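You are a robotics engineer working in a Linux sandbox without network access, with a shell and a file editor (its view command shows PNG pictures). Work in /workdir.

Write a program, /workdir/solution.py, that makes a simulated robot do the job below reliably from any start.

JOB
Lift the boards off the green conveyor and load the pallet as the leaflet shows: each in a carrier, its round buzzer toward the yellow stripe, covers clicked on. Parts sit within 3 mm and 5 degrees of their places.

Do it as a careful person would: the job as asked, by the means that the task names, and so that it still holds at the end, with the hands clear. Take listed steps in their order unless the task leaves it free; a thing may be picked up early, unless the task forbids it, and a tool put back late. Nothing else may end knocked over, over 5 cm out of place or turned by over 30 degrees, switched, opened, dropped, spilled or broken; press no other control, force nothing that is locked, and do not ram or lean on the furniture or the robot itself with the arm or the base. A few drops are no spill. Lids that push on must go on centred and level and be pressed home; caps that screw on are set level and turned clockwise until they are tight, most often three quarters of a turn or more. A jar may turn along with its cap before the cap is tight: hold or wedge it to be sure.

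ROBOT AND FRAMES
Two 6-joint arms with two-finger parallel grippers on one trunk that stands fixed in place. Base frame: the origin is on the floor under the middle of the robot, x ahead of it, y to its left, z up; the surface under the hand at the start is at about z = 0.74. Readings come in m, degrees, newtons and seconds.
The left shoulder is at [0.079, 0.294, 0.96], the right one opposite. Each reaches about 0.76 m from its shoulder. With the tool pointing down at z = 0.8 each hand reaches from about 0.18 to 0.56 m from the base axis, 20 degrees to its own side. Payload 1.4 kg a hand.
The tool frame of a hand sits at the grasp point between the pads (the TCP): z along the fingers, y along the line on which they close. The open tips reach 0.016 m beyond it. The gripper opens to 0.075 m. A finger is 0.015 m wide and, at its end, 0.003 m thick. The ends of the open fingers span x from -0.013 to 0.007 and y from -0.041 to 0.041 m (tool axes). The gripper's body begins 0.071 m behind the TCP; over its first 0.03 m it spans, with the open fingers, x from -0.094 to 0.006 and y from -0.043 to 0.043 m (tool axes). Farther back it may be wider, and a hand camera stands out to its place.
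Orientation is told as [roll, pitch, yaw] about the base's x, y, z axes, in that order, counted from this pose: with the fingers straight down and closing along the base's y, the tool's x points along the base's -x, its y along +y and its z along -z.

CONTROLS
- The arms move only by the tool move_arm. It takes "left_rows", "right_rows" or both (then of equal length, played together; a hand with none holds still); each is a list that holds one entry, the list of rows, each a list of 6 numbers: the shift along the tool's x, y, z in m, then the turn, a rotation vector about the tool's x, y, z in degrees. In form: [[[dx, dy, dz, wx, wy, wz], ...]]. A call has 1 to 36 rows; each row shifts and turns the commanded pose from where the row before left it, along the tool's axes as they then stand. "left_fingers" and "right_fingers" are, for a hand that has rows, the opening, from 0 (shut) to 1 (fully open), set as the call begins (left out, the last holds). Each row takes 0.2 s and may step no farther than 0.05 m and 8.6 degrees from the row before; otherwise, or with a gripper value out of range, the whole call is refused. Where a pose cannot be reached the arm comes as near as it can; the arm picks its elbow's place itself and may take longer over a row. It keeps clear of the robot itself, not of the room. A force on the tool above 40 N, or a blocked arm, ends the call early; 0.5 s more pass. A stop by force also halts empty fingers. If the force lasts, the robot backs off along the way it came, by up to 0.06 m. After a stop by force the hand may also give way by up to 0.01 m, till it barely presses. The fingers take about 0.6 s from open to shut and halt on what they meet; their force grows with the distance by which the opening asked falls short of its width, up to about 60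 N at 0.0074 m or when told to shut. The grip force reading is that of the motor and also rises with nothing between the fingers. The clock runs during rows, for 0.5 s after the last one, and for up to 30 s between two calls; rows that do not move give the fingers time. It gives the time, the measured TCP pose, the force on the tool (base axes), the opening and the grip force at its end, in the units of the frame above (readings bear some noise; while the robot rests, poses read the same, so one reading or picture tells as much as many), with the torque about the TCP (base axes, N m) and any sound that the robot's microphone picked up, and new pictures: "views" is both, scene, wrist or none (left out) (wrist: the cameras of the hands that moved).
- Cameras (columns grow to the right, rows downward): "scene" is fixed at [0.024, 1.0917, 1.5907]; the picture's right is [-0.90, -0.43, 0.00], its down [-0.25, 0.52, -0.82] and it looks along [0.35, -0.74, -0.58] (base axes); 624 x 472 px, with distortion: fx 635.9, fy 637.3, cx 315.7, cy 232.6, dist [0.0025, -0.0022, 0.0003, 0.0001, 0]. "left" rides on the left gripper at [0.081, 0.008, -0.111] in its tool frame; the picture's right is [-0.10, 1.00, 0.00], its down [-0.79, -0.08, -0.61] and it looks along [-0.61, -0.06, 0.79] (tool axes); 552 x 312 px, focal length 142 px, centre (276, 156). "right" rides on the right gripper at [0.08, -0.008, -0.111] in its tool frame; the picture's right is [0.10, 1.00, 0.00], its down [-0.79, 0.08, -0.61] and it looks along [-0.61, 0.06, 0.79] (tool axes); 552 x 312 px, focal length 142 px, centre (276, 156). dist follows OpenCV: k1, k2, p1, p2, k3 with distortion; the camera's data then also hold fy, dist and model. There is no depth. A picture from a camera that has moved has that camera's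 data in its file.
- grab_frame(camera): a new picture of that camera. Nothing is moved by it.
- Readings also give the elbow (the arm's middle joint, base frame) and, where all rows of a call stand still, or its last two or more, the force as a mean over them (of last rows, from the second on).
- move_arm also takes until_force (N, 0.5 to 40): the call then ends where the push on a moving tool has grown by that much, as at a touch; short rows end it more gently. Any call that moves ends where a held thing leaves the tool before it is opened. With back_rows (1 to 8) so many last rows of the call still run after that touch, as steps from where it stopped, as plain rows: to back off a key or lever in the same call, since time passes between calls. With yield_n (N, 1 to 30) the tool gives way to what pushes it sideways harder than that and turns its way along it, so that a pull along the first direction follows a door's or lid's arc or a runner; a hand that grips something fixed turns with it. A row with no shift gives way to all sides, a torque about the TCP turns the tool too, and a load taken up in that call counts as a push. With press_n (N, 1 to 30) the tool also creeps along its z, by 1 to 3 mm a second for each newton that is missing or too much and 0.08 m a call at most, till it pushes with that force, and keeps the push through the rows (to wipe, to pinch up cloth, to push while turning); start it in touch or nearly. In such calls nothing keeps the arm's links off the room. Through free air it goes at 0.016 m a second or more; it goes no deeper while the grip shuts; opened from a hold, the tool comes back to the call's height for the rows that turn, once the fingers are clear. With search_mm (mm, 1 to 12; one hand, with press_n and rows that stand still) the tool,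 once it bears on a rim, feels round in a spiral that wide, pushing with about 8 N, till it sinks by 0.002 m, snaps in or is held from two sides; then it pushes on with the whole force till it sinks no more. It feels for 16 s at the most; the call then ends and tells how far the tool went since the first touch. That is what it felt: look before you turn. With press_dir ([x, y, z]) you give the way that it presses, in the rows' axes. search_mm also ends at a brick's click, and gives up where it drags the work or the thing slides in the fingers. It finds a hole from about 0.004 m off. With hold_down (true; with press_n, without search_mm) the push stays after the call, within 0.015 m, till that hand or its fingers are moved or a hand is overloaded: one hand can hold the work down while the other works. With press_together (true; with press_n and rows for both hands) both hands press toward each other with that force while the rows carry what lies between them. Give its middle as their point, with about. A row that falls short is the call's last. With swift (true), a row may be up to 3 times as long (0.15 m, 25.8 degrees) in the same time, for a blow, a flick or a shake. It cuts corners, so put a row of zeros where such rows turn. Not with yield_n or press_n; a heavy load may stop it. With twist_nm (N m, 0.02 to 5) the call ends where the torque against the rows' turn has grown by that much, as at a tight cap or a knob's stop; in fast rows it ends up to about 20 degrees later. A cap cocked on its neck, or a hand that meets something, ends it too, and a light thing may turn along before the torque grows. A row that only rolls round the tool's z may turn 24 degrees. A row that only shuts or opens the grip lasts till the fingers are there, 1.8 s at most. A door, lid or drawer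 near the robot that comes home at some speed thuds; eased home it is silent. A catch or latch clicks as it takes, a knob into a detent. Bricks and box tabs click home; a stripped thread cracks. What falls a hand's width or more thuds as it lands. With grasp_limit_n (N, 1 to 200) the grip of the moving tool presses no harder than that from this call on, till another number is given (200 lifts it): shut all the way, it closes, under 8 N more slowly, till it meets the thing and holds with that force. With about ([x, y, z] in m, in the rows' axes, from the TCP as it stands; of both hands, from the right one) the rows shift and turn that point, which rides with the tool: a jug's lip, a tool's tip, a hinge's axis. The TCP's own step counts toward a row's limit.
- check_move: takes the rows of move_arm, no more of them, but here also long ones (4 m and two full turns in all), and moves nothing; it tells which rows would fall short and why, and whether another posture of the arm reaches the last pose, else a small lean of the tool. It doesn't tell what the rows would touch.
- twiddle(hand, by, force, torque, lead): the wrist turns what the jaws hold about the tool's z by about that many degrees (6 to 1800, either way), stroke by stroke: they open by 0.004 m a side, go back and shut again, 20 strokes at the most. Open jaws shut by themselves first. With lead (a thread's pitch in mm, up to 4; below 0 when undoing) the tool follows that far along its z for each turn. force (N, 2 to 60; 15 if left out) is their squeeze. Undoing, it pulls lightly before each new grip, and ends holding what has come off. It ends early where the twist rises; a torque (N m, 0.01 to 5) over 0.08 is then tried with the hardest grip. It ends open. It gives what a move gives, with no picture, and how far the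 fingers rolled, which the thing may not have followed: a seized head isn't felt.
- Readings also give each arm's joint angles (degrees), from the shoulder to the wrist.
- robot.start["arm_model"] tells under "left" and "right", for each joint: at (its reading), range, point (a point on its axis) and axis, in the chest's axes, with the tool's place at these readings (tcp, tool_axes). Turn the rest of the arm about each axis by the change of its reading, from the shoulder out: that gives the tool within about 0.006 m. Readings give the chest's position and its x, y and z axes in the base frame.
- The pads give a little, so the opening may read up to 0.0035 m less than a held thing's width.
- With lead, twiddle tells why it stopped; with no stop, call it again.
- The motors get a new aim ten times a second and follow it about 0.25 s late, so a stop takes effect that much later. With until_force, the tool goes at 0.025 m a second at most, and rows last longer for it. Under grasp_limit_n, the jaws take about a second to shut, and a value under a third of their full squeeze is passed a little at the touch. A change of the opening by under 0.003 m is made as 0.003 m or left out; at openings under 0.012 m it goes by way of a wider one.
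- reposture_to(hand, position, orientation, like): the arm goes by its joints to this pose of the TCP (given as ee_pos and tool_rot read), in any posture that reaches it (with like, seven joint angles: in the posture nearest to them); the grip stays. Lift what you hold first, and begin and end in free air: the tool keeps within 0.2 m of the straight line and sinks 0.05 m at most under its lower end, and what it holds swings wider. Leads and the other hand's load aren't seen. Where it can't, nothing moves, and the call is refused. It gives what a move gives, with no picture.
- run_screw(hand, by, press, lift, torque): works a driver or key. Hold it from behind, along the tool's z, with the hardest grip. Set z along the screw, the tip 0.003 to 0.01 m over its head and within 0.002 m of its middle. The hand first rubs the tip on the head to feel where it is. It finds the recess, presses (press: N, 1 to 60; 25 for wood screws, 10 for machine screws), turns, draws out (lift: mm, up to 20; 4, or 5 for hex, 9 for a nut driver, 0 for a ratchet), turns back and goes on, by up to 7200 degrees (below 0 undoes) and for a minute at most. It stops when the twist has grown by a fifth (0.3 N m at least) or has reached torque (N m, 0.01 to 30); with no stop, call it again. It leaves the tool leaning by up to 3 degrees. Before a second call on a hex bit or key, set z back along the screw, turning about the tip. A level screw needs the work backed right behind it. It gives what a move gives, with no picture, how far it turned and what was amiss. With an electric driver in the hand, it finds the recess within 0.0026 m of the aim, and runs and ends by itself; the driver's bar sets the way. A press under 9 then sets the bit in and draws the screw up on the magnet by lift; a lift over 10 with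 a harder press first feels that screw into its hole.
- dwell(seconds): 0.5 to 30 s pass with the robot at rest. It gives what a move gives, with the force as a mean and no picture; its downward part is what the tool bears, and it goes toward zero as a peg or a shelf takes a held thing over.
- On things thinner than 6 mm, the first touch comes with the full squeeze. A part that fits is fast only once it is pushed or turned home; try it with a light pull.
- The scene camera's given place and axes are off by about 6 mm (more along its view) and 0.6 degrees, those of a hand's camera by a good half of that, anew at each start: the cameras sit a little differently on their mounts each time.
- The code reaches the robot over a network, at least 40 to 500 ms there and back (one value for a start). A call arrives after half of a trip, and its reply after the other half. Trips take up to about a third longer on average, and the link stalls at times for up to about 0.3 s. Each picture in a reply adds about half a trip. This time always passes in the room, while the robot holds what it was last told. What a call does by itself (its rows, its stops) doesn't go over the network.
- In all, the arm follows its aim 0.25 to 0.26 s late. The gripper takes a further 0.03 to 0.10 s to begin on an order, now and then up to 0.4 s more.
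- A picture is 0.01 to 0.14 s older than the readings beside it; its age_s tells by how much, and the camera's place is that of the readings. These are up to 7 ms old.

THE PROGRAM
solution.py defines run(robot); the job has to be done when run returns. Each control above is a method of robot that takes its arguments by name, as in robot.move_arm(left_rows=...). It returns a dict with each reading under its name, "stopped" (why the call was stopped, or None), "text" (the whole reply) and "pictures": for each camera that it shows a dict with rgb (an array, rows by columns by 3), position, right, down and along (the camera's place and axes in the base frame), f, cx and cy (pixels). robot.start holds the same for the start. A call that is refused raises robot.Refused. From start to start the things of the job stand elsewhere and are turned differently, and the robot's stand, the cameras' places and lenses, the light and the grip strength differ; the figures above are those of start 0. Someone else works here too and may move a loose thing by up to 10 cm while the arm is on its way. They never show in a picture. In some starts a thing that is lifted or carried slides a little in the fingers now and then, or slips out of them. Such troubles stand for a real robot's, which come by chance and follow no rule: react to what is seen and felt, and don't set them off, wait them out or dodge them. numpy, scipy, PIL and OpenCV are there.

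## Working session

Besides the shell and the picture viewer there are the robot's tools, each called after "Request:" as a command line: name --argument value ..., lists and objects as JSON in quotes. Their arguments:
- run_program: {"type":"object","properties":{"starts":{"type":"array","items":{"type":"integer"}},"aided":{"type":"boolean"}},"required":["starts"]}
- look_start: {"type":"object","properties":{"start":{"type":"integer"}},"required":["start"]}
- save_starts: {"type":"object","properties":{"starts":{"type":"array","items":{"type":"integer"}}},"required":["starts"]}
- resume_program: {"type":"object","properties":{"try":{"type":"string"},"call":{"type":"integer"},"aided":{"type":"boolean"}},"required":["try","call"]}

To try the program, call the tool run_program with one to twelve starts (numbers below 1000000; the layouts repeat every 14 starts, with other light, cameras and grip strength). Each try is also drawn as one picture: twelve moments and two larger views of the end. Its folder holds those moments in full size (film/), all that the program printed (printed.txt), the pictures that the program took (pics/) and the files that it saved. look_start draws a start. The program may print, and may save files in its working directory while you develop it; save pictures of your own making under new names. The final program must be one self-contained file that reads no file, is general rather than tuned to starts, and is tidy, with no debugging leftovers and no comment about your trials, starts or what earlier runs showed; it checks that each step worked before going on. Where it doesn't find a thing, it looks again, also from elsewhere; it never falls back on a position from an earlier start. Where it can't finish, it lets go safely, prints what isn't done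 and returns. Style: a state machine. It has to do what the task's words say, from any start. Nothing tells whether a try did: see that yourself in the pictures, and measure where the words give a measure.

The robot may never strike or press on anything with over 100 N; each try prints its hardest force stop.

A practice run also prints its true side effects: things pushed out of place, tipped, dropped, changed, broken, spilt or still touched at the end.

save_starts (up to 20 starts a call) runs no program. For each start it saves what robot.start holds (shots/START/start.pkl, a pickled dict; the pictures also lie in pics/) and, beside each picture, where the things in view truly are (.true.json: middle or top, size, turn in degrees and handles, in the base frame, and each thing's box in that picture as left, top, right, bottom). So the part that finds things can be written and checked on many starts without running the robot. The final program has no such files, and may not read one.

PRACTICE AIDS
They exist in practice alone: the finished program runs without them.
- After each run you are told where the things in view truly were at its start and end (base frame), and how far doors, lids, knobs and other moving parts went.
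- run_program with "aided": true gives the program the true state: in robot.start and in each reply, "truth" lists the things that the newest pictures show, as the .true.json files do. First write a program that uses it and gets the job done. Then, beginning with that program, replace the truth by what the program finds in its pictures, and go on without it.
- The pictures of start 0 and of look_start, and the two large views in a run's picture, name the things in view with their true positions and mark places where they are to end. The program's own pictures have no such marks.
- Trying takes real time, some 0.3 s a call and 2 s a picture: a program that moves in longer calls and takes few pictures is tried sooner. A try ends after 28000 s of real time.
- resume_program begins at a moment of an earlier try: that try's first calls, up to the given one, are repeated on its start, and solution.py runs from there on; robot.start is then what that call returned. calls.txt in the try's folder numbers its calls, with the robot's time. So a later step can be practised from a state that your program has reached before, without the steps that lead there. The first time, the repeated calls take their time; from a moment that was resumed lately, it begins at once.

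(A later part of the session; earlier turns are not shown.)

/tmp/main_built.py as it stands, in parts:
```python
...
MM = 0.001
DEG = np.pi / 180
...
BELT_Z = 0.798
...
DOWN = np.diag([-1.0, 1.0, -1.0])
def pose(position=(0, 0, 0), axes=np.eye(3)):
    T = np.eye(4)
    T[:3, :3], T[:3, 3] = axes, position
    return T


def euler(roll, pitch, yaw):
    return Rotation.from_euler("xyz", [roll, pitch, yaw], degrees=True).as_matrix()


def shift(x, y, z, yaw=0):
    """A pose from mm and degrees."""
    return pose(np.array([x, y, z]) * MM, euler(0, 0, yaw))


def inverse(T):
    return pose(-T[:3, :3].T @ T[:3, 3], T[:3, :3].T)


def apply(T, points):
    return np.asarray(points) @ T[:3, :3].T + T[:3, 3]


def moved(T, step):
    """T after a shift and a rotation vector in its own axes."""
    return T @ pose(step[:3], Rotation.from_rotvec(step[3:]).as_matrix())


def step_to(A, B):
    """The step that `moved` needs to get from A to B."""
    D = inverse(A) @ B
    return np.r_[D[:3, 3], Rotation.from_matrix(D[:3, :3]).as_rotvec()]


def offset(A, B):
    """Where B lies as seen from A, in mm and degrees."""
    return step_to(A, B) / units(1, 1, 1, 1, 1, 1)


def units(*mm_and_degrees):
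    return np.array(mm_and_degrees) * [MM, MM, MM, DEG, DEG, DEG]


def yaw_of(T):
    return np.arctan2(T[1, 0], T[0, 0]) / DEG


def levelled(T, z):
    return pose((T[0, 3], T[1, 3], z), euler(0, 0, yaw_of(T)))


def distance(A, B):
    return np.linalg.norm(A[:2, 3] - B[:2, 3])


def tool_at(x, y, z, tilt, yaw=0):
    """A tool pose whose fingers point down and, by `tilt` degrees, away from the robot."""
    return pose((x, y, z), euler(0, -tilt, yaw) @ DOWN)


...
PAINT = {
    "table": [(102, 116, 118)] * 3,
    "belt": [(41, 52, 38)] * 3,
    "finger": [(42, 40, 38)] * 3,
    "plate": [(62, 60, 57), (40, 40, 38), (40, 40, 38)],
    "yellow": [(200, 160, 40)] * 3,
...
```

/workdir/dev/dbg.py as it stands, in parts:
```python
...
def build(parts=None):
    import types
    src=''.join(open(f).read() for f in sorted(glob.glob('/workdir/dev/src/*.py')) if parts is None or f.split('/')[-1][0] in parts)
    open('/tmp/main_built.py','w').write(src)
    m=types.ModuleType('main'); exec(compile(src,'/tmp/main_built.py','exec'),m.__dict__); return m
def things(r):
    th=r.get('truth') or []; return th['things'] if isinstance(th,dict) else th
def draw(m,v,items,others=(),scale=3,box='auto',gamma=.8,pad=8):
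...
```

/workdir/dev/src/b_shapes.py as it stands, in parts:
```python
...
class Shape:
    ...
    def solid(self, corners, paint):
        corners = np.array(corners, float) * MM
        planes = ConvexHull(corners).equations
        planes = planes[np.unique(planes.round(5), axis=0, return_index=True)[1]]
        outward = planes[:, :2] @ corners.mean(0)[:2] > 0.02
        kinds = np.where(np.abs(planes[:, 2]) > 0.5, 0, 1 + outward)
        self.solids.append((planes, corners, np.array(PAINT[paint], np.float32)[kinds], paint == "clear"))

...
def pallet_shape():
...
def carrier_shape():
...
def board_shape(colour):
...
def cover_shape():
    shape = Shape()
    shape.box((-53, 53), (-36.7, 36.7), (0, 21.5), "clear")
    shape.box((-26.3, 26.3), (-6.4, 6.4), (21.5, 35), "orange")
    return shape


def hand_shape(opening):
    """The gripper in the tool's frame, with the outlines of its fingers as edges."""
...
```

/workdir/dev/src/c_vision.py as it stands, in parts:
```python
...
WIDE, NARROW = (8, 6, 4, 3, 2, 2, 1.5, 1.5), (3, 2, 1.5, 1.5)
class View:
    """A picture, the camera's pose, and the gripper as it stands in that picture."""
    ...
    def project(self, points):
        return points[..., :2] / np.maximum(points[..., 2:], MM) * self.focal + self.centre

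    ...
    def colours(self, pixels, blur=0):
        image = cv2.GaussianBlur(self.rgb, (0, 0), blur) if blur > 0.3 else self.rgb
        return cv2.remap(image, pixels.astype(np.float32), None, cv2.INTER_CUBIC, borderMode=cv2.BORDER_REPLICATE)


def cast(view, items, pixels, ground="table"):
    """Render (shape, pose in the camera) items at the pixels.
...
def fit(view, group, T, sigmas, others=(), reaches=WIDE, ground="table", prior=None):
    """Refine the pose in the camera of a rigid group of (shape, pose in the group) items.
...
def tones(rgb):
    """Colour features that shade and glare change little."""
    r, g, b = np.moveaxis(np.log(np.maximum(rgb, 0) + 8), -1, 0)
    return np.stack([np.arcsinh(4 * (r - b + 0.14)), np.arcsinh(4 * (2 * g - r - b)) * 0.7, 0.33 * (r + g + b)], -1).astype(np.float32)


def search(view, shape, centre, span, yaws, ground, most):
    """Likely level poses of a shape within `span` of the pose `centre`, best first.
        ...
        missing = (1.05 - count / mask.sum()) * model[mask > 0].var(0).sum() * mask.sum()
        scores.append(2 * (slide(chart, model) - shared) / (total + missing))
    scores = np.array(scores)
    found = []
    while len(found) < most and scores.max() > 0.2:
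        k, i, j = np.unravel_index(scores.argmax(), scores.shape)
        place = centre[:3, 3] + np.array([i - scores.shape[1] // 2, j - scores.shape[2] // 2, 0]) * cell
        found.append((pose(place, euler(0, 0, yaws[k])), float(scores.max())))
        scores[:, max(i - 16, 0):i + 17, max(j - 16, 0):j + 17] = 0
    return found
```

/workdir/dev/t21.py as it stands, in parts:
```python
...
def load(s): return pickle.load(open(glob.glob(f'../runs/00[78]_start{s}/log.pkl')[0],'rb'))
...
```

```bash
cd /workdir/dev/src; cat >> c_vision.py <<'E'
def likeness(view, target, others=(), ground="table"):
    """How well the colours on and closely around a fitted item agree with its model (1: fully)."""
    outline = view.project(apply(target[1], np.concatenate([solid[1] for solid in target[0].solids])))
    low, high = np.maximum(outline.min(0) - 6, 0), np.minimum(outline.max(0) + 6, view.size - 1)
    if (high - low < 12).any():
        return 0.0
    pixels = np.stack(np.meshgrid(np.arange(low[0], high[0]), np.arange(low[1], high[1])), -1)
    own = cast(view, [target], pixels)[1] > 0
    mask = (cv2.dilate(own.astype(np.uint8), np.ones((7, 7))) > 0) & (cast(view, [view.hand], pixels)[1] == 0)
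    if (own & mask).sum() < 50:
        return 0.0
    model = tones(cv2.GaussianBlur(cast(view, [target, *others], pixels, ground)[2], (0, 0), 1.4))[mask]
    seen = tones(view.colours(pixels, 1.2))[mask]
    bias = ((seen - model).mean(0) ** 2) @ [1, 1, 0.3]
    model, seen = model - model.mean(0), seen - seen.mean(0)
    return float(2 * (model * seen).sum(1).mean() / (model.var(0).sum() + seen.var(0).sum() + bias))


E
sed -i 's/max(i - 16, 0):i + 17, max(j - 16, 0):j + 17/max(i - 22, 0):i + 23, max(j - 22, 0):j + 23/' c_vision.py
cat > d_arm.py <<'E'
# ---------------------------------------------------------------- arms

JOINTS = [0, 1, 3, 4, 5, 6]
FULL_OPENING = 0.075


class Arm:
    """One arm with its camera. Poses given to and by it are true ones, as far as it has learnt its errors."""

    def __init__(self, robot, side):
        self.robot, self.side = robot, side
        self.sign = 1 if side == "left" else -1
        model, chest = robot.start["arm_model"][side], np.array(robot.start["chest position"])
        self.zero = np.array(model["at"])[JOINTS]
        self.limits = np.array(model["range"])[JOINTS].T + [[2, 2, 10, 2, 2, 2], [-2] * 6]
        self.pivots = np.array(model["point"])[JOINTS] + chest
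        self.axes = np.array(model["axis"])[JOINTS]
        self.axes /= np.linalg.norm(self.axes, axis=1)[:, None]
        self.zero_pose = pose(model["tcp"] + chest, Rotation.from_matrix(np.transpose(model["tool_axes"])).as_matrix())
        # What the motors' readings lack of the true joint angles, and how unsure that is.
        self.errors = np.zeros(6)
        self.doubt = np.diag(np.square([0.7, 1, 1, 2.5, 2.5, 3]))
        # Friction holds each joint until its aim lies `slack` to either side of `bias`.
        self.slack = np.array([0.25, 1.35, 0.65, 0.72, 0.6, 0.72])
        self.bias = np.array([0, -0.2, -0.2, 0.05, 0, 0])
        self.read(robot.start)
        self.aim = self.reading
        self.mount = inverse(self.reading) @ self.told_camera(robot.start["pictures"][side])
        self.told_mount = self.mount
        self.gains = np.ones(3)
        self.calibrated = False

    # Kinematics

    def forward(self, angles):
        """The tool's pose, and its shift and turn per degree of each joint."""
        turns = Rotation.from_rotvec(self.axes * ((angles - self.zero) * DEG)[:, None]).as_matrix()
        T, axes, pivots = np.eye(4), np.zeros((6, 3)), np.zeros((6, 3))
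        for i, (turn, pivot) in enumerate(zip(turns, self.pivots)):
            axes[i], pivots[i] = T[:3, :3] @ self.axes[i], apply(T, pivot)
            T = T @ pose(pivot - turn @ pivot, turn)
        T = T @ self.zero_pose
        return T, np.c_[np.cross(axes, T[:3, 3] - pivots), axes].T * DEG

    def solve(self, goal, angles):
        """The joint angles that come nearest to a pose, and how far they miss it."""
        weights = np.array([1, 1, 1, 0.3, 0.3, 0.3])
        for _ in range(40):
            T, J = self.forward(angles)
            miss = np.r_[goal[:3, 3] - T[:3, 3], Rotation.from_matrix(goal[:3, :3] @ T[:3, :3].T).as_rotvec()] * weights
            if np.linalg.norm(miss) < 1e-5:
                break
            J = J * weights[:, None]
            step = np.linalg.solve(J.T @ J + 1e-9 * np.eye(6), J.T @ miss)
            angles = np.clip(angles + step * min(1, 15 / np.abs(step).max()), *self.limits)
        return angles, np.linalg.norm(miss)

    def reaches(self, goal, elbow=24):
        angles, miss = self.solve(goal, self.zero)
        return miss < 0.1 * MM and angles[2] - self.errors[2] > elbow

    @property
    def tool(self):
        return self.forward(self.angles + self.errors)[0]

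    # Moving

    def read(self, reply):
        side = self.side
        self.reading = pose(reply[side + "_ee_pos"], euler(*reply[side + "_tool_rot"]) @ DOWN)
        self.angles = self.solve(self.reading, np.array(reply[side + "_joint angles"])[JOINTS])[0]
        self.opening = reply[side + "_gripper_width"]
        self.force = np.array(reply[side + "_force"])
        self.stopped = reply["stopped"]
        self.text = reply["text"]

    def send(self, aims, opening=None, **options):
        """Command the tool through these poses, as they are read."""
        rows, start = [], self.aim
        for aim in aims:
            for goal in line(start, aim, 0.048, 8.4):
                rows.append((step_to(start, goal) / [1, 1, 1, DEG, DEG, DEG]).tolist())
                start = goal
        if opening is not None:
            options[self.side + "_fingers"] = float(np.clip(opening / FULL_OPENING, 0, 1))
        for first in range(0, len(rows), 36):
            self.read(self.robot.move_arm(**{self.side + "_rows": [rows[first:first + 36]]}, **options))
            if self.stopped:
                break
        self.aim = self.reading if self.stopped else start

    def lead(self):
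        """How far each joint's aim is ahead of its reading."""
        return self.solve(self.aim, self.angles)[0] - self.angles

    def go(self, *goals, pace=0.035, rest=1, **options):
        """Move along straight lines, with each joint's aim kept ahead by its friction."""
        path, start = [self.angles + self.errors], self.tool
        for goal in goals:
            steps = line(start, goal, pace, pace * 200)
            if goal is goals[-1] and len(steps) > 1:
                steps[-1:] = [moved(steps[-2], step_to(steps[-2], goal) * share) for share in (0.55, 0.88, 1)]
            for step in steps:
                path.append(self.solve(step, path[-1])[0])
            start = goal
        way, aims = np.clip((self.lead() - self.bias) / self.slack, -1, 1), []
        for before, after in zip(path, path[1:]):
            way = np.clip(way + (after - before) / 0.12, -1, 1)
            aims.append(self.forward(after - self.errors + self.bias + self.slack * way)[0])
        self.send(aims + aims[-1:] * rest, **options)
        if not self.stopped and not options:
            drawn = np.abs(way) * (np.abs(path[-1] - path[0]) > 0.3) > 0.99
            short = np.clip(path[-1] - self.errors - self.angles, -0.6, 0.6) * drawn
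            self.bias = self.bias + 0.35 * short
            self.slack = np.maximum(self.slack + 0.2 * short * way, 0.1)

    def fingers(self, opening, rows=4, **options):
        self.send([self.aim] * rows, opening, **options)

    # Seeing

    @staticmethod
    def told_camera(picture):
        axes = np.transpose([picture["right"], picture["down"], picture["along"]])
        return pose(picture["position"], Rotation.from_matrix(axes).as_matrix())

    def look(self):
        picture = self.robot.grab_frame(camera=self.side)["pictures"][self.side]
        self.angles = self.solve(self.told_camera(picture) @ inverse(self.told_mount), self.angles)[0]
        return View(picture, self.gains, self.tool @ self.mount, (hand_shape(self.opening), inverse(self.mount)))

    def placed(self, angles, seen):
        """The base pose of what was seen at these joint angles, and its change with the joints' errors."""
        tool, J = self.forward(angles + self.errors)
        T = tool @ self.mount @ seen
        J[:3] += np.cross(J[3:].T, T[:3, 3] - tool[:3, 3]).T
        return T, J

    def learn(self, seen, height, earlier, noise):
        """Refine the joints' errors from a level thing at a known height that may have been seen before."""
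        def update(miss, J, sigmas):
            spread = J @ self.doubt @ J.T + np.diag(np.square(sigmas))
            if miss @ np.linalg.solve(spread, miss) < 16:
                gain = self.doubt @ J.T @ np.linalg.inv(spread)
                self.errors = self.errors - gain @ miss
                self.doubt = self.doubt - gain @ J @ self.doubt

        self.doubt = self.doubt + 0.08 ** 2 * np.eye(6)
        T, J = self.placed(self.angles, seen)
        update(np.array([T[2, 3] - height, -T[1, 2], T[0, 2]]), J[2:5], noise[2:5])
        if earlier:
            (T, J), (T0, J0) = self.placed(self.angles, seen), self.placed(*earlier)
            update(np.r_[T[:2, 3] - T0[:2, 3], yaw_of(inverse(T0) @ T) * DEG], (J - J0)[[0, 1, 5]], noise[[0, 1, 5]])

    def unsure(self, seen):
        """Sigmas for the pose of a thing that is known to lie level at a known height."""
        J = self.placed(self.angles, seen)[1]
        return np.hypot(np.sqrt(np.diag(J @ self.doubt @ J.T)), units(15, 15, 1.5, 0.5, 0.5, 8))


def line(start, goal, longest, widest):
    """Evenly spaced poses from start (left out) to goal."""
    step = step_to(start, goal)
    count = int(max(1, np.ceil(np.linalg.norm(step[:3]) / longest), np.ceil(np.linalg.norm(step[3:]) / DEG / widest)))
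    return [moved(start, step * (i + 1) / count) for i in range(count)]


E
cat > e_world.py <<'E'
# ---------------------------------------------------------------- the parts

class Part:
    def __init__(self, kind, colour=None):
        self.kind, self.colour = kind, colour
        self.name = f"{colour} {kind}" if colour else kind
        self.shape = SHAPES[colour or kind]
        self.pose = None
        self.sightings = {}

    @property
    def ground(self):
        return "belt" if self.pose[2, 3] > BELT_Z - 5 * MM else "table"


SHAPES = {"pallet": pallet_shape(), "carrier": carrier_shape(), "cover": cover_shape(),
          "green": board_shape("green"), "blue": board_shape("blue")}
TIP = np.array([0.5, 0, 15.8]) * MM


def grip(x, z, tilt):
    """The tool's pose in a part's frame with the middle of the fingertips' ends at (x, 0, z) mm."""
    axes = euler(0, -tilt, 0) @ DOWN
    return pose(np.array([x, 0, z]) * MM - axes @ TIP, axes)


def calibrate(arm):
    arm.go(tool_at(0.27, arm.sign * 0.32, 0.83, -15), opening=FULL_OPENING, rest=2)
    view = arm.look()
    arm.gains = np.array(PAINT["table"][0]) / np.median(view.rgb[70:125, 170:380], (0, 1))
    view.rgb *= arm.gains
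    hand, T = view.hand
    T, share = fit(view, [(hand, np.eye(4))], T, units(3.5, 3.5, 3.5, 0.3, 0.3, 0.3), reaches=(10, 8) + WIDE)
    arm.mount = inverse(T)
    return share


def sight(arm, view, part, others=(), span=0.12, yaws=None):
    eye = inverse(view.camera)
    group = [(part.shape, np.eye(4))]
    others = [view.hand] + [(p.shape, eye @ p.pose) for p in others]
    best = None
    yaws = yaw_of(part.pose) + np.arange(-40, 41, 8) if yaws is None else yaws
    starts = [T for T, _ in search(view, part.shape, part.pose, span, yaws, part.ground, 3)]
    for start in sorted(starts, key=lambda T: distance(T, part.pose)):
        seen, share = fit(view, group, eye @ start, arm.unsure(eye @ start), others, ground=part.ground)
        like = likeness(view, (part.shape, seen), others, part.ground)
        if share > 0.4 and like > 0.4:
            best = seen
            break
    if best is None:
        return None
    noise = units(1.5, 1.5, 1.5, 0.35, 0.35, 0.4) if part.kind == "pallet" else units(2, 2, 2, 0.8, 0.8, 0.8)
    arm.learn(best, part.pose[2, 3], part.sightings.get(arm.side), noise)
    part.sightings[arm.side] = arm.angles, best
    view.camera = arm.tool @ arm.mount
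    part.pose = levelled(view.camera @ best, part.pose[2, 3])
    return view.camera @ best


E
cd ..; cat > rec.py <<'E'
import pickle, sys, numpy as np
from dbg import *
class Rec:
    def __init__(s,robot): s.r=robot; s.start=robot.start; s.Refused=robot.Refused; s.log=[('start',{},dict(robot.start))]; s.f=open('dev.txt','w')
    def __getattr__(s,n):
        def f(**k):
            r=getattr(s.r,n)(**k); s.log.append((n,k,dict(r)))
            extra=[l for l in r['text'].split('\n') if not l.startswith(('left','right','chest','time_s','stops so'))]
            if n!='grab_frame' and (extra or r['stopped']): s.p('   reply',r['stopped'],'|',' ; '.join(extra)[:300])
            return r
        return f
    def p(s,*a): print(f'[{len(s.log)-1}]',*a,file=s.f,flush=True)
    def truth(s,name,near):
        for n,k,r in s.log[::-1]:
            c=[t for t in things(r) if name in t['name']]
            if c:
                t=min(c,key=lambda t:np.hypot(*(np.array(t['centre'][:2])-near[:2,3]))); return t['centre'],t['yaw']+90,t['tilt'],t['foot_top_z']
    def save(s): pickle.dump(s.log,open('log.pkl','wb'))
def hook(m,rec):
    import os; os.makedirs('fits',exist_ok=True); fit=m.fit; cnt=[0]
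    def f(view,group,T,sig,others=(),*a,**k):
        T2,q=fit(view,group,T,sig,others,*a,**k); cnt[0]+=1
        cv2.imwrite(f'fits/{len(rec.log)-1:03d}_{cnt[0]:03d}_q{q*100:.0f}.png',draw(m,view,[(s,T2@p) for s,p in group],others,4,pad=20)[...,::-1])
        return T2,q
    m.fit=f
E
cat > ../solution.py <<'E'
import sys; sys.path.insert(0,'/workdir/dev')
from rec import *
m=build(); globals().update({k:v for k,v in vars(m).items() if k[0]!='_' and k not in('run','fit')})
def run(robot):
    robot=Rec(robot); hook(m,robot); P=robot.p
    try: work(robot,P)
    finally: robot.save()
def settle(arm,T,P,tol=.7,n=5,**k):
    for i in range(n):
        arm.go(T,pace=.012,**k); e=(arm.tool[:3,3]-T[:3,3])*1000; P('  settle',e,offset(T,arm.tool)[3:])
        if np.abs(e).max()<tol or arm.stopped: break
def work(robot,P):
    L,R=Arm(robot,'left'),Arm(robot,'right')
    for a in(L,R): a.go(tool_at(.3,a.sign*.33,.95,0))
    pal=Part('pallet'); pal.pose=shift(430,0,740)
    P('cal',calibrate(L),offset(L.told_mount,L.mount)); a=L
    for T in(tool_at(.407,.02,.944,15),tool_at(.42,.12,.88,0,-20),tool_at(.46,-.03,.87,25,10)):
        a.go(T,rest=2); s=sight(a,a.look(),pal); P('pal',offset(np.eye(4),s),a.errors,robot.truth('pallet',s))
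    a.go(tool_at(.42,.2,.94,10),tool_at(.494,.38,.943,20),rest=2); v=a.look()
    b=Part('board','blue'); b.pose=shift(520,470,798); s=sight(a,v,b); P('board',offset(np.eye(4),s),a.errors,robot.truth('blue',s))
    for z in (7,4,2):
      G=grip(0,z,6)
      a.go(shift(0,0,45)@b.pose@G,rest=2,opening=.072); s=sight(a,a.look(),b,span=.03); P('board',offset(np.eye(4),s),a.errors,robot.truth('blue',s))
      settle(a,shift(0,0,14)@s@G,P); v=a.look(); s=sight(a,v,b,span=.03); P('board',offset(np.eye(4),s),a.errors)
      settle(a,s@G,P); a.fingers(0,8,grasp_limit_n=20); P('z',z,'opening',a.opening,a.force)
      s=sight(a,a.look(),b,span=.03); P('tool in board',offset(s@G,a.tool))
      a.go(shift(0,0,15)@a.tool,pace=.005); a.look(); P('lifted',a.opening,robot.truth('blue',s))
      a.go(shift(0,0,-14)@a.tool,pace=.005); a.fingers(.072)
      a.go(shift(0,0,45)@a.tool,pace=.01)
    s=sight(a,a.look(),b,span=.03)
    settle(a,s@grip(0,12,6),P)
    for i in range(10):
        a.go(s@grip(0,10-2*i,6),pace=.004,rest=2); v=a.look(); t,q=m.fit(v,[(b.shape,np.eye(4))],inverse(v.camera)@s,units(3,3,3,1,1,2),[v.hand],NARROW,'belt')
        P('touch',10-2*i,offset(s@grip(0,0,6),a.tool),offset(v.camera@t@grip(0,0,6),a.tool),a.force,a.lead())
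    a.go(shift(0,0,60)@a.tool,pace=.01)
E
```

```text
(no output)
```

Request:
run_program --starts '[0]' --aided true

```text
start 0: the program crashed; ended at 70 s after 40 calls; force stops 0; side effects: none; picture: runs/009_start0/film.png
truly, at the start (base frame, m): board pallet middle [0.449, -0.02, 0.751], turned -91.0 degrees; aluminium board carrier middle [0.562, -0.252, 0.753], turned -84.0 degrees; aluminium board carrier middle [0.431, -0.288, 0.753], turned -82.0 degrees; aluminium board carrier middle [0.392, -0.46, 0.753], turned -100.0 degrees; green controller board middle [0.512, 0.374, 0.805], turned -87.0 degrees; blue controller board middle [0.519, 0.475, 0.805], turned -100.0 degrees; green controller board middle [0.513, 0.293, 0.805], turned -88.0 degrees; transit cover middle [0.594, 0.119, 0.758], turned -98.0 degrees; transit cover middle [0.599, 0.001, 0.758], turned -98.0 degrees; transit cover middle [0.595, -0.144, 0.758], turned -90.0 degrees
truly, at the end (base frame, m): board pallet middle [0.449, -0.02, 0.751], turned -91.0 degrees; aluminium board carrier middle [0.562, -0.252, 0.753], turned -84.0 degrees; aluminium board carrier middle [0.431, -0.288, 0.753], turned -82.0 degrees; aluminium board carrier middle [0.392, -0.46, 0.753], turned -100.0 degrees; green controller board middle [0.512, 0.374, 0.805], turned -87.0 degrees; blue controller board middle [0.518, 0.472, 0.805], turned -101.0 degrees; green controller board middle [0.513, 0.293, 0.805], turned -88.0 degrees; transit cover middle [0.594, 0.119, 0.758], turned -98.0 degrees; transit cover middle [0.599, 0.001, 0.758], turned -98.0 degrees; transit cover middle [0.595, -0.144, 0.758], turned -90.0 degrees
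Traceback (most recent call last):
  File "solution.py", line 6, in run
    try: work(robot,P)
         ~~~~^^^^^^^^^
  File "solution.py", line 24, in work
    settle(a,shift(0,0,14)@s@G,P); v=a.look(); s=sight(a,v,b,span=.03); P('board',offset(np.eye(4),s),a.errors)
                                                                                  ~~~~~~^^^^^^^^^^^^^
  File "/tmp/main_built.py", line 63, in offset
    return step_to(A, B) / units(1, 1, 1, 1, 1, 1)
           ~~~~~~~^^^^^^
  File "/tmp/main_built.py", line 57, in step_to
    D = inverse(A) @ B
        ~~~~~~~~~~~^~~
ValueError: matmul: Input operand 1 does not have enough dimensions (has 0, gufunc core with signature (n?,k),(k,m?)->(n?,m?) requires 1)
```

```bash
cd /workdir; cat $(ls -d runs/* | tail -1)/dev.txt
```

```text
[4] cal 0.9118392190113157 [ 0.06  2.85 -6.05 -0.07 -0.11 -0.17]
[6] pal [467.13 -16.38 741.15  -0.02   0.09   0.34] [ 0.   -0.31 -0.37 -2.93  1.82  0.18] ([0.449, -0.02, 0.751], -1.0, 0, [0.74, 0.762])
[8] pal [464.66 -15.76 740.91   0.23   0.29  -1.71] [ 0.   -0.23 -0.41 -3.35  1.34 -2.05] ([0.449, -0.02, 0.751], -1.0, 0, [0.74, 0.762])
[10] pal [468.08 -19.94 740.89  -0.07   0.28  -2.17] [ 0.01  0.18 -0.94 -3.29  1.26 -2.34] ([0.449, -0.02, 0.751], -1.0, 0, [0.74, 0.762])
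[12] board [538.38 484.5  799.03   0.1   -0.01 -10.94] [ 0.    0.13 -0.77 -3.34  1.24 -2.25] ([0.519, 0.475, 0.805], -10.0, 0, [0.798, 0.811])
[14] board [525.66 482.23 793.04   0.06   0.56 -10.66] [ 0.   -0.49 -0.23 -3.4   1.27 -2.  ] ([0.519, 0.475, 0.805], -10.0, 0, [0.798, 0.811])
[15]   settle [ 0.21 -0.42  3.93] [-0.26 -0.28  0.01]
[16]   settle [ 0.69 -0.32  3.69] [-0.16 -0.19 -0.1 ]
[17]   settle [-0.46 -0.9  -1.97] [ 0.16  0.21 -0.01]
[18]   settle [ 1.25  0.31 -1.5 ] [-0.15 -0.17  0.2 ]
[19]   settle [ 0.95 -0.09 -1.43] [-0.06 -0.18  0.01]
[20] board [537.9  484.64 799.92  -0.1   -0.23 -10.85] [ 0.   -0.32 -0.33 -3.38  1.28 -2.04]
[21]   settle [-18.46  -6.16 -24.01] [ 2.74  4.56 -0.36]
[22]   settle [ 9.87  3.74 25.03] [-2.16 -3.62  0.35]
[23]   settle [-4.01 -1.94  3.6 ] [ 0.17  0.49 -0.02]
[24]   settle [-4.66 -1.19 -7.79] [ 0.48  1.08 -0.14]
[25]   settle [ -6.7   -2.57 -12.8 ] [ 1.01  1.56 -0.07]
[26] z 7 opening 0.0612 [0.5 0.  0.4]
[27] tool in board [ 3.45  0.46  2.89 -0.48 -0.71 -0.09]
[29] lifted 0.0612 ([0.516, 0.472, 0.829], -11.0, 0, [0.822, 0.836])
[34] board [538.71 481.34 798.92   0.01  -0.17 -11.69] [ 0.    0.21 -0.82 -3.25  1.28 -2.22] ([0.518, 0.472, 0.805], -11.0, 0, [0.798, 0.811])
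[35]   settle [2.93 1.83 2.91] [-0.78 -1.49  0.11]
[36]   settle [ -6.52  -0.38 -20.62] [-0.29  2.35  0.34]
[37]   settle [-1.6   1.71 -7.03] [-0.72  0.29 -0.08]
[38]   settle [-11.56  -1.69 -26.04] [ 1.01  3.21 -0.12]
[39]   settle [ 7.78  0.42 24.56] [-1.42 -3.79  0.21]
```

```bash
cd /workdir/dev; python3 -c "
from dbg import *
log=pickle.load(open('../runs/009_start0/log.pkl','rb'))
for i,(n,k,r) in enumerate(log):
    if n=='move_arm' and i>12: print(i,r['time_s'],np.array(r['left_ee_pos'])*1000,r['left_joint angles'],np.array(k['left_rows'][0]).sum(0)*[1e3,1e3,1e3,1,1,1],len(k['left_rows'][0]),r['left_force'])
"
```

```text
13 27.2 [515.  470.5 841.4] [-19.6, 69.8, 0.0, 26.6, 82.0, 85.8, -28.1] [-11.44 107.11  83.33   0.67  13.17  10.28] 8 [3.2, 1.8, 1.1]
15 29.8 [510.5 471.5 830.1] [-19.7, 68.0, 0.0, 32.8, 78.3, 86.1, -28.2] [ 2.89  1.79 14.18 -0.04  0.53 -0.04] 5 [0.6, 0.0, 0.2]
16 31.0 [511.  471.6 829.9] [-19.7, 68.7, 0.0, 31.5, 79.0, 86.0, -28.2] [ 4.3  -3.49 13.63  1.59  1.63 -0.14] 2 [-2.4, -1.3, 0.3]
17 32.5 [509.8 471.  824.4] [-19.8, 69.0, 0.0, 32.1, 78.5, 86.0, -28.3] [ 0.01 -0.71  5.78  0.38 -0.02 -0.01] 2 [-4.1, -1.5, -0.3]
18 33.8 [511.5 472.2 824.7] [-19.8, 69.1, 0.0, 31.8, 78.3, 86.0, -28.5] [ -5.03   1.95 -15.84  -1.12  -1.71   0.15] 2 [1.0, -0.2, 0.1]
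19 35.1 [511.2 471.8 824.8] [-19.8, 68.7, 0.0, 32.5, 78.0, 85.9, -28.3] [-0.4  -2.   -5.32  0.2  -0.29 -0.94] 2 [1.0, 0.2, -0.7]
21 37.8 [503.3 468.  797.7] [-19.8, 79.4, 0.0, 18.3, 86.5, 85.4, -28.4] [16.55 -5.99 54.12  4.49  6.69  0.22] 6 [-0.1, -0.4, 5.3]
22 39.9 [532.4 478.2 843.7] [-19.8, 74.8, 0.0, 15.4, 84.2, 85.5, -28.5] [-22.25   6.21 -46.27  -4.45  -7.36   0.94] 6 [-0.1, 0.2, 2.9]
23 42.0 [518.4 472.5 823.7] [-19.7, 76.7, 0.0, 16.9, 85.6, 85.6, -28.3] [ 1.8  -2.36 -0.88  0.15 -0.06 -0.74] 6 [-1.5, -0.8, -0.3]
24 43.2 [517.7 473.2 812.5] [-19.8, 78.9, 0.0, 15.1, 85.9, 85.6, -28.3] [ 8.86 -0.88 14.48  1.39  2.23 -0.04] 2 [-0.2, -0.3, 0.6]
25 44.5 [515.6 471.8 807.7] [-19.8, 77.2, 0.0, 19.6, 83.7, 85.4, -28.4] [ -5.74   1.72 -11.66  -1.19  -2.18   0.68] 2 [2.3, 0.6, -0.6]
26 48.0 [523.3 474.8 820.1] [-19.8, 73.7, 0.0, 23.6, 80.5, 85.4, -28.6] [0. 0. 0. 0. 0. 0.] 8 [0.5, 0.0, 0.4]
28 50.8 [516.  471.8 838.7] [-19.8, 74.2, 0.0, 18.3, 86.5, 85.3, -28.6] [ 13.9   -9.31 -16.3    1.06   1.92  -0.19] 6 [-3.2, -1.0, 0.4]
30 53.4 [519.4 473.5 817.4] [-19.8, 72.7, 0.0, 26.4, 79.5, 85.4, -28.8] [-11.89   7.34   7.82  -1.95  -3.54   0.36] 6 [2.2, 1.5, 0.3]
31 55.2 [525.4 475.4 816.8] [-19.8, 73.4, 0.0, 24.7, 79.1, 85.3, -28.8] [0. 0. 0. 0. 0. 0.] 4 [2.9, 1.5, -1.1]
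32 58.1 [521.  473.7 874.5] [-19.8, 70.1, 0.0, 17.9, 87.3, 85.3, -28.8] [  8.43  -9.5  -47.95  -0.16  -0.28   0.03] 10 [-2.5, -1.7, 0.2]
33 59.7 [514.7 469.7 847.7] [-19.5, 67.8, 0.0, 29.0, 81.0, 85.7, -28.3] [ 1.28 -3.55 14.82 -1.05  1.06 -0.36] 3 [-2.4, -0.2, -1.4]
35 62.2 [521.2 471.1 835.4] [-19.4, 75.6, 0.0, 16.3, 86.3, 85.4, -28.8] [ 4.97 -5.29 33.04  3.34  3.24  1.35] 5 [0.4, -0.4, 0.0]
36 63.7 [513.3 469.6 812.8] [-19.0, 77.9, 0.0, 17.2, 86.1, 87.0, -28.7] [22.12 -5.93 46.39  3.05  7.07 -1.36] 3 [2.5, 2.2, 12.2]
37 66.0 [520.  472.2 825.5] [-19.3, 77.4, 0.0, 14.9, 86.6, 86.3, -28.6] [ 4.2   0.6  -7.44  0.42 -0.79 -1.19] 7 [0.1, -1.2, 12.1]
38 67.4 [506.6 467.6 808.3] [-19.3, 79.6, 0.0, 15.3, 88.4, 86.3, -28.6] [ 1.52 -0.96  4.96  0.66  0.53  0.51] 2 [1.3, -0.9, 10.3]
39 69.7 [530.5 471.3 855.9] [-19.3, 73.5, 0.0, 15.4, 85.8, 84.8, -28.6] [-27.75   6.07 -68.91  -5.04 -10.05   0.9 ] 7 [-1.2, 0.2, 1.7]
```

```bash
cd /workdir/dev; sed -i 's/\[\[2, 2, 10, 2, 2, 2\]/[[2, 2, 20, 2, 2, 2]/; s/def reaches(self, goal, elbow=24)/def reaches(self, goal, elbow=42)/' src/d_arm.py
cat > ../solution.py <<'E'
import sys; sys.path.insert(0,'/workdir/dev')
from rec import *
m=build(); globals().update({k:v for k,v in vars(m).items() if k[0]!='_' and k not in('run','fit')})
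def run(robot):
    L,R=Arm(robot,'left'),Arm(robot,'right'); rng=np.random.default_rng(0); out=[]
    for a in(L,R): a.go(tool_at(.3,a.sign*.33,.95,0))
    for a in (L,R):
        s0,b0=a.slack.copy(),a.bias.copy()
        def go(T,tag,**k):
            q0=a.angles.copy(); a.slack,a.bias=s0.copy(),b0.copy(); a.go(T,**k); l1=a.lead(); qd=a.solve(T,a.angles)[0]
            out.append((a.side,tag,q0,qd,a.angles.copy(),l1,a.force))
        for i in range(9):
            x,y=[(.43,.1),(.43,0),(.43,-.1),(.52,.3),(.59,.1),(.4,.4)][i%6]; y*=a.sign
            for t in range(4,50,2):
                T=tool_at(x,y,.85,t,rng.uniform(-10,10))
                if a.reaches(shift(0,0,40)@T): break
            go(shift(0,0,40)@T,'big')
            go(T,'down',pace=.012)
            if i%3==0:
                for j in range(3): go(shift(-5,3,12)@T,'up',pace=.012); go(T,'again',pace=.012)
            elif i%3==1:
                for j in range(3): go(shift(-5,3,12)@T,'up',pace=.012); go(T,'slow',pace=.002)
            else:
                for j in range(4): go(T,'stay')
                a.send([a.aim]*5); out.append((a.side,'wait',out[-1][4],out[-1][3],a.angles.copy(),a.lead(),a.force))
        a.go(tool_at(.3,a.sign*.33,.95,0))
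    pickle.dump(out,open('fr.pkl','wb'))
E
```

```text
(no output)
```

Request:
run_program --starts '[0,4]' --aided true

```text
start 0: the program ran to its end; ended at 292 s after 142 calls; force stops 0; side effects: none; picture: runs/010_start0/film.png
truly, at the start (base frame, m): board pallet middle [0.449, -0.02, 0.751], turned -91.0 degrees; aluminium board carrier middle [0.562, -0.252, 0.753], turned -84.0 degrees; aluminium board carrier middle [0.431, -0.288, 0.753], turned -82.0 degrees; aluminium board carrier middle [0.392, -0.46, 0.753], turned -100.0 degrees; green controller board middle [0.512, 0.374, 0.805], turned -87.0 degrees; blue controller board middle [0.519, 0.475, 0.805], turned -100.0 degrees; green controller board middle [0.513, 0.293, 0.805], turned -88.0 degrees; transit cover middle [0.594, 0.119, 0.758], turned -98.0 degrees; transit cover middle [0.599, 0.001, 0.758], turned -98.0 degrees; transit cover middle [0.595, -0.144, 0.758], turned -90.0 degrees
truly, at the end (base frame, m): board pallet middle [0.449, -0.02, 0.751], turned -91.0 degrees; aluminium board carrier middle [0.562, -0.252, 0.753], turned -84.0 degrees; aluminium board carrier middle [0.431, -0.288, 0.753], turned -82.0 degrees; aluminium board carrier middle [0.392, -0.46, 0.753], turned -100.0 degrees; green controller board middle [0.512, 0.374, 0.805], turned -87.0 degrees; blue controller board middle [0.519, 0.475, 0.805], turned -100.0 degrees; green controller board middle [0.513, 0.293, 0.805], turned -88.0 degrees; transit cover middle [0.594, 0.119, 0.758], turned -98.0 degrees; transit cover middle [0.599, 0.001, 0.758], turned -98.0 degrees; transit cover middle [0.595, -0.144, 0.758], turned -90.0 degrees

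start 4: the program ran to its end; ended at 247 s after 142 calls; force stops 0; side effects: none; picture: runs/010_start4/film.png
truly, at the start (base frame, m): board pallet middle [0.413, -0.017, 0.751], turned -93.0 degrees; aluminium board carrier middle [0.535, -0.24, 0.753], turned -94.0 degrees; aluminium board carrier middle [0.541, -0.344, 0.753], turned -91.0 degrees; aluminium board carrier middle [0.433, -0.464, 0.753], turned -94.0 degrees; green controller board middle [0.521, 0.369, 0.805], turned -80.0 degrees; blue controller board middle [0.517, 0.493, 0.805], turned -105.0 degrees; green controller board middle [0.511, 0.28, 0.805], turned -91.0 degrees; transit cover middle [0.59, 0.092, 0.758], turned -80.0 degrees; transit cover middle [0.6, -0.013, 0.758], turned -92.0 degrees; transit cover middle [0.568, -0.113, 0.758], turned -83.0 degrees
truly, at the end (base frame, m): board pallet middle [0.413, -0.017, 0.751], turned -93.0 degrees; aluminium board carrier middle [0.535, -0.24, 0.753], turned -94.0 degrees; aluminium board carrier middle [0.541, -0.344, 0.753], turned -91.0 degrees; aluminium board carrier middle [0.433, -0.464, 0.753], turned -94.0 degrees; green controller board middle [0.521, 0.369, 0.805], turned -80.0 degrees; blue controller board middle [0.517, 0.493, 0.805], turned -105.0 degrees; green controller board middle [0.511, 0.28, 0.805], turned -91.0 degrees; transit cover middle [0.59, 0.092, 0.758], turned -80.0 degrees; transit cover middle [0.6, -0.013, 0.758], turned -92.0 degrees; transit cover middle [0.568, -0.113, 0.758], turned -83.0 degrees
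```

```bash
cd /workdir/dev; cat > t23.py <<'E'
from dbg import *
m=build()
class R: start=pickle.load(open('../shots/0/start.pkl','rb'))
A={h:m.Arm(R,h) for h in('left','right')}
o=pickle.load(open('../runs/010_start0/fr.pkl','rb'))
for h,tag,q0,qd,q,l,f in o[:48]:
    e=(A[h].forward(q)[0]-A[h].forward(qd)[0])[:3,3]*1000
    print(f'{tag:5s}',(qd-q0).round(0).astype(int),'lead',l.round(1),'e',e.round(1),q[1:3].round(0) if tag=='big' else '')
E
python3 t23.py
```

```text
big   [ 32  38 -39  -2   2  35] lead [ 0.2  1.5 -1.4  0.6  0.7  0.6] e [-2.7  0.9 -0. ] [41. 69.]
down  [ 0  2  6 -8  0  0] lead [ 0.2  1.4  0.1 -0.1  0.7 -0.5] e [-0.4 -0.4 -1.2] 
up    [ 0 -2  0  2  0  0] lead [ 0.1 -1.5  0.4  0.7  0.6 -0.7] e [-1.7  0.7 -2.4] 
again [ 0  2 -1 -1  0  0] lead [ 0.2  1.1 -0.8 -0.9  0.6 -0.6] e [-1.2 -0.  -0.5] 
up    [ 0 -2  1  1  0  0] lead [-0.  -1.5  0.7  0.2  0.7 -0.5] e [-2.2  1.2 -1.4] 
again [ 0  2 -1 -2  0  0] lead [ 0.1  1.2 -0.9 -0.7  0.7  0.2] e [-1.  -0.5 -0.7] 
up    [ 0 -2  1  1  0  0] lead [-0.1 -1.6  0.6  0.4  0.7  0.1] e [-1.9  1.3 -2.5] 
again [ 0  2 -1 -2  0  0] lead [ 0.1  1.  -0.7 -0.3  0.7  0.3] e [ 1.3 -1.3 -0.8] 
big   [ 12  11 -29  15   2  -1] lead [ 0.4  1.7 -1.4  0.6  0.9 -0.5] e [-1.5  2.2  1.4] [54. 46.]
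down  [ 0  1  8 -9  0  0] lead [ 0.4  1.3  0.8 -0.8  0.8  0.1] e [0.7 0.4 1.2] 
up    [ 0 -2  1  1  0  0] lead [ 0.4 -2.1  1.3  0.   0.7  0.6] e [-0.4  1.7 -3.2] 
slow  [ 0  1 -1 -2  0  0] lead [ 0.3  1.7 -0.7 -0.5  0.7  0.4] e [ 1.5 -1.5  4.3] 
up    [ 0 -2  1  1  0  0] lead [ 0.4 -1.1 -0.2  1.   0.6 -0.6] e [-1.3  2.5 -2.3] 
slow  [ 0  2 -2 -1  0  0] lead [ 0.2  1.8 -1.2 -0.1  0.6 -0.4] e [ 1.2 -0.7  2.6] 
up    [ 0 -2  1  1  0  0] lead [ 0.3 -1.4  0.2  0.8  0.6  0.7] e [-1.1  2.  -3.3] 
slow  [ 0  2 -2 -1  0  0] lead [ 0.3  1.6 -1.4 -0.4  0.4  0. ] e [-0.8  0.4  0.7] 
big   [ 13   3 -12  -3  19  20] lead [ 0.4  1.4 -0.9  0.2  1.1  0.7] e [-1.4  1.6  0.6] [56. 43.]
down  [  0   0   9 -10   0   0] lead [ 0.3  1.4  1.  -1.1  0.8 -0.2] e [-0.1 -0.6  3.1] 
stay  [0 0 0 0 0 0] lead [ 0.3  1.4  0.1 -0.4  0.9 -0.7] e [-1.   0.5 -1.3] 
stay  [0 0 0 0 0 0] lead [ 0.3  1.3 -0.9  0.4  0.8 -0.6] e [-1.5  1.1 -0.4] 
stay  [0 0 0 0 0 0] lead [ 0.2  1.3 -0.8 -0.9  0.8 -0.6] e [-1.1  0.5  0.1] 
stay  [0 0 0 0 0 0] lead [ 0.2  1.3 -0.7 -0.4  0.8 -0.4] e [ 0.4 -1.4  1. ] 
wait  [0 0 0 0 0 0] lead [ 0.2  1.3 -0.7 -0.3  0.8 -0.3] e [ 0.3 -1.5  0.9] 
big   [-51  -1  -8  25 -23 -51] lead [-0.3  1.9 -2.   1.  -0.6 -0.5] e [-2.6 -0.   0.7] [54. 45.]
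down  [ 0  1  8 -9  0  0] lead [-0.2  1.6  0.1 -0.3 -0.1  0.2] e [-0.2  0.4  0.8] 
up    [ 0 -2  0  1  0  0] lead [-0.3 -1.7  0.6  0.3 -0.1 -0.7] e [-2.7 -0.1 -3.1] 
again [ 0  2 -1 -2  0  0] lead [ 0.3  1.9 -1.4  0.2  0.2  0.5] e [2.1 0.5 2.5] 
up    [ 0 -1  0  2  0 -1] lead [-0.3 -1.4 -0.1  0.6 -0.3 -0.6] e [-4.4  0.2 -4.3] 
again [ 0  2 -2 -1  0  0] lead [ 0.3  1.4 -1.1 -0.7  0.   0.5] e [-1.4  0.3  0.3] 
up    [ 0 -2  1  1  0 -1] lead [-0.3 -1.2 -0.1  0.9  0.3 -0.5] e [-2.8  0.5 -2.8] 
again [ 0  2 -2 -1  0  0] lead [ 0.3  1.5 -1.3 -0.5  0.2  0.6] e [-1.2  0.7  0.1] 
big   [ 22   0  -6 -19   7  16] lead [ 0.4  1.6 -1.3 -0.7  1.   0.6] e [-1.6  0.9  0.4] [54. 48.]
down  [ 0  1  7 -9  0  0] lead [ 0.3  1.9 -0.  -0.3  0.7 -0.4] e [-0.1  0.6  2.9] 
up    [ 0 -2  1  1  0  0] lead [ 0.3 -1.6  0.5  0.9  0.6 -0.5] e [-0.8  0.6 -3.9] 
slow  [ 0  2 -2 -1  0  0] lead [ 0.3  2.1 -1.9  0.1  0.7  0.4] e [-0.1  0.8  3.4] 
up    [ 0 -1  0  2  0  0] lead [ 0.2 -1.2 -0.4  1.7  0.6  0.3] e [-1.   0.3 -4.2] 
slow  [ 0  2 -2  0  0  0] lead [ 0.3  1.9 -2.1  0.2  0.6  0.7] e [-6.5  3.  -1.9] 
up    [ 0 -2  0  0  0  0] lead [ 0.2 -1.3 -0.3  1.   0.6  0. ] e [-0.4  0.1 -1.7] 
slow  [ 0  2 -2 -1  0  0] lead [ 0.3  1.6 -1.4 -0.8  0.6  0.2] e [-2.5  1.2 -0.1] 
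big   [-37 -28  36  17  -8 -24] lead [-0.2 -1.1 -0.9  0.7  0.4 -0.6] e [-1.7  0.3 -0.2] [26. 92.]
down  [ 0  3  5 -8  0  0] lead [-0.1  1.3  0.4 -0.2 -0.3 -0.3] e [ 0.2  0.6 -0.7] 
stay  [0 0 0 0 0 0] lead [ 0.   1.2 -0.9  0.7 -0.5  0.5] e [-1.  -0.3 -0.6] 
stay  [0 0 0 0 0 0] lead [ 0.   0.7 -0.9  0.2 -0.3 -0.6] e [-1.  -0.7 -0.6] 
stay  [0 0 0 0 0 0] lead [-0.1 -0.1 -0.9 -0.7 -0.5 -0.2] e [-0.6  0.3 -0.4] 
stay  [0 0 0 0 0 0] lead [ 0.1 -0.5 -0.9 -0.3  0.   0.5] e [ 0.7 -0.2 -0.6] 
wait  [0 0 0 0 0 0] lead [ 0.1 -0.6 -0.8 -0.4  0.   0.4] e [ 0.9 -0.2 -0.4] 
big   [ 42  12 -29  18   3  38] lead [ 0.3  1.7 -1.9  1.1  0.6  0.4] e [-3.   1.3 -1.2] [41. 70.]
down  [ 0  2  5 -8  0  0] lead [ 0.2  1.5  0.1 -0.2  0.7 -0.5] e [-0.2 -0.1  0.2] 
```

```bash
cd /workdir/dev; sed -i 's/self.bias = np.array(\[0, -0.2, -0.2, 0.05, 0, 0\])/self.bias = np.array([0, 0, -0.45, 0.05, 0, 0])/; s/self.slack = np.array(\[0.25, 1.35, 0.65, 0.72, 0.6, 0.72\])/self.slack = np.array([0.27, 1.45, 0.75, 0.65, 0.65, 0.6])/' src/d_arm.py
cat > ../solution.py <<'E'
import sys; sys.path.insert(0,'/workdir/dev')
from rec import *
m=build(); globals().update({k:v for k,v in vars(m).items() if k[0]!='_' and k not in('run','fit')})
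def run(robot):
    robot=Rec(robot); hook(m,robot); P=robot.p
    try: work(robot,P)
    finally: robot.save()
def work(robot,P):
    L,R=Arm(robot,'left'),Arm(robot,'right')
    for a in(L,R): a.go(tool_at(.3,a.sign*.33,.95,0))
    pal=Part('pallet'); pal.pose=shift(430,0,740)
    P('cal',calibrate(L)); a=L
    for T in(tool_at(.407,.02,.944,15),tool_at(.42,.12,.88,0,-20),tool_at(.46,-.03,.87,25,10)):
        a.go(T,rest=2); s=sight(a,a.look(),pal)
    P('pal',offset(np.eye(4),s),a.errors,robot.truth('pallet',s))
    a.go(tool_at(.42,.2,.94,10),tool_at(.494,.38,.943,20),rest=2); v=a.look()
    b=Part('board','blue'); b.pose=shift(520,470,798); s=sight(a,v,b); P('board',offset(np.eye(4),s),a.errors,robot.truth('blue',s))
    def rel(G):
        v=a.look(); t,q=m.fit(v,[(b.shape,np.eye(4))],inverse(v.camera)@s,units(4,4,4,1,1,2),[v.hand],WIDE[2:],'belt')
        T=inverse(v.camera@t)@a.tool@inverse(G); return offset(np.eye(4),T),round(q,2)
    for z in (11,8,5):
      G=grip(0,z,18)
      a.go(shift(0,0,45)@b.pose@G,rest=2,opening=.072); s=sight(a,a.look(),b,span=.03)
      a.go(shift(0,0,14)@s@G,pace=.012); s=sight(a,a.look(),b,span=.03)
      a.go(s@G,pace=.008); P('before',rel(grip(0,0,18))); a.fingers(0,6,grasp_limit_n=20); P('z',z,'opening',a.opening,rel(grip(0,0,18)))
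      a.fingers(.072)
      a.go(shift(0,0,45)@a.tool,pace=.015)
    for x,y in((0,0),(-15,12),(0,24),(0,48)):
      G=shift(0,y,0)@grip(x,0,18)
      a.go(shift(0,0,45)@s@G,rest=2,opening=0); s=sight(a,a.look(),b,span=.03)
      a.go(shift(0,0,22)@s@G,pace=.012)
      a.go(shift(0,0,-8)@s@G,pace=.003,until_force=4); P('touch',x,y,a.force,rel(G),offset(np.eye(4),inverse(s)@a.tool@inverse(G)))
      a.go(shift(0,0,35)@a.tool,pace=.015)
    G=grip(0,0,18)
    a.go(shift(0,0,22)@s@G,pace=.012); a.go(shift(0,0,-8)@s@G,pace=.003,until_force=4); P(robot.truth('blue',s))
    a.go(shift(0,-20,-3)@a.tool,pace=.003); P('drag',a.force,rel(G),robot.truth('blue',s))
    a.go(shift(0,0,60)@a.tool,pace=.01)
E
```

```text
(no output)
```

Request:
run_program --starts '[5]' --aided true

```text
start 5: the program ran to its end; ended at 109 s after 71 calls; force stops 0; side effects: none; picture: runs/011_start5/film.png
truly, at the start (base frame, m): board pallet middle [0.461, -0.018, 0.751], turned -89.0 degrees; aluminium board carrier middle [0.459, -0.244, 0.753], turned -102.0 degrees; aluminium board carrier middle [0.532, -0.345, 0.753], turned -92.0 degrees; aluminium board carrier middle [0.46, -0.465, 0.753], turned -104.0 degrees; green controller board middle [0.521, 0.364, 0.805], turned -84.0 degrees; blue controller board middle [0.516, 0.486, 0.805], turned -99.0 degrees; green controller board middle [0.512, 0.26, 0.805], turned -90.0 degrees; transit cover middle [0.61, 0.121, 0.758], turned -98.0 degrees; transit cover middle [0.61, 0.012, 0.758], turned -105.0 degrees; transit cover middle [0.609, -0.146, 0.758], turned -95.0 degrees
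truly, at the end (base frame, m): board pallet middle [0.461, -0.018, 0.751], turned -89.0 degrees; aluminium board carrier middle [0.459, -0.244, 0.753], turned -102.0 degrees; aluminium board carrier middle [0.532, -0.345, 0.753], turned -92.0 degrees; aluminium board carrier middle [0.46, -0.465, 0.753], turned -104.0 degrees; green controller board middle [0.521, 0.364, 0.805], turned -84.0 degrees; blue controller board middle [0.517, 0.488, 0.805], turned -99.0 degrees; green controller board middle [0.512, 0.26, 0.805], turned -90.0 degrees; transit cover middle [0.61, 0.121, 0.758], turned -98.0 degrees; transit cover middle [0.61, 0.012, 0.758], turned -105.0 degrees; transit cover middle [0.609, -0.146, 0.758], turned -95.0 degrees
```

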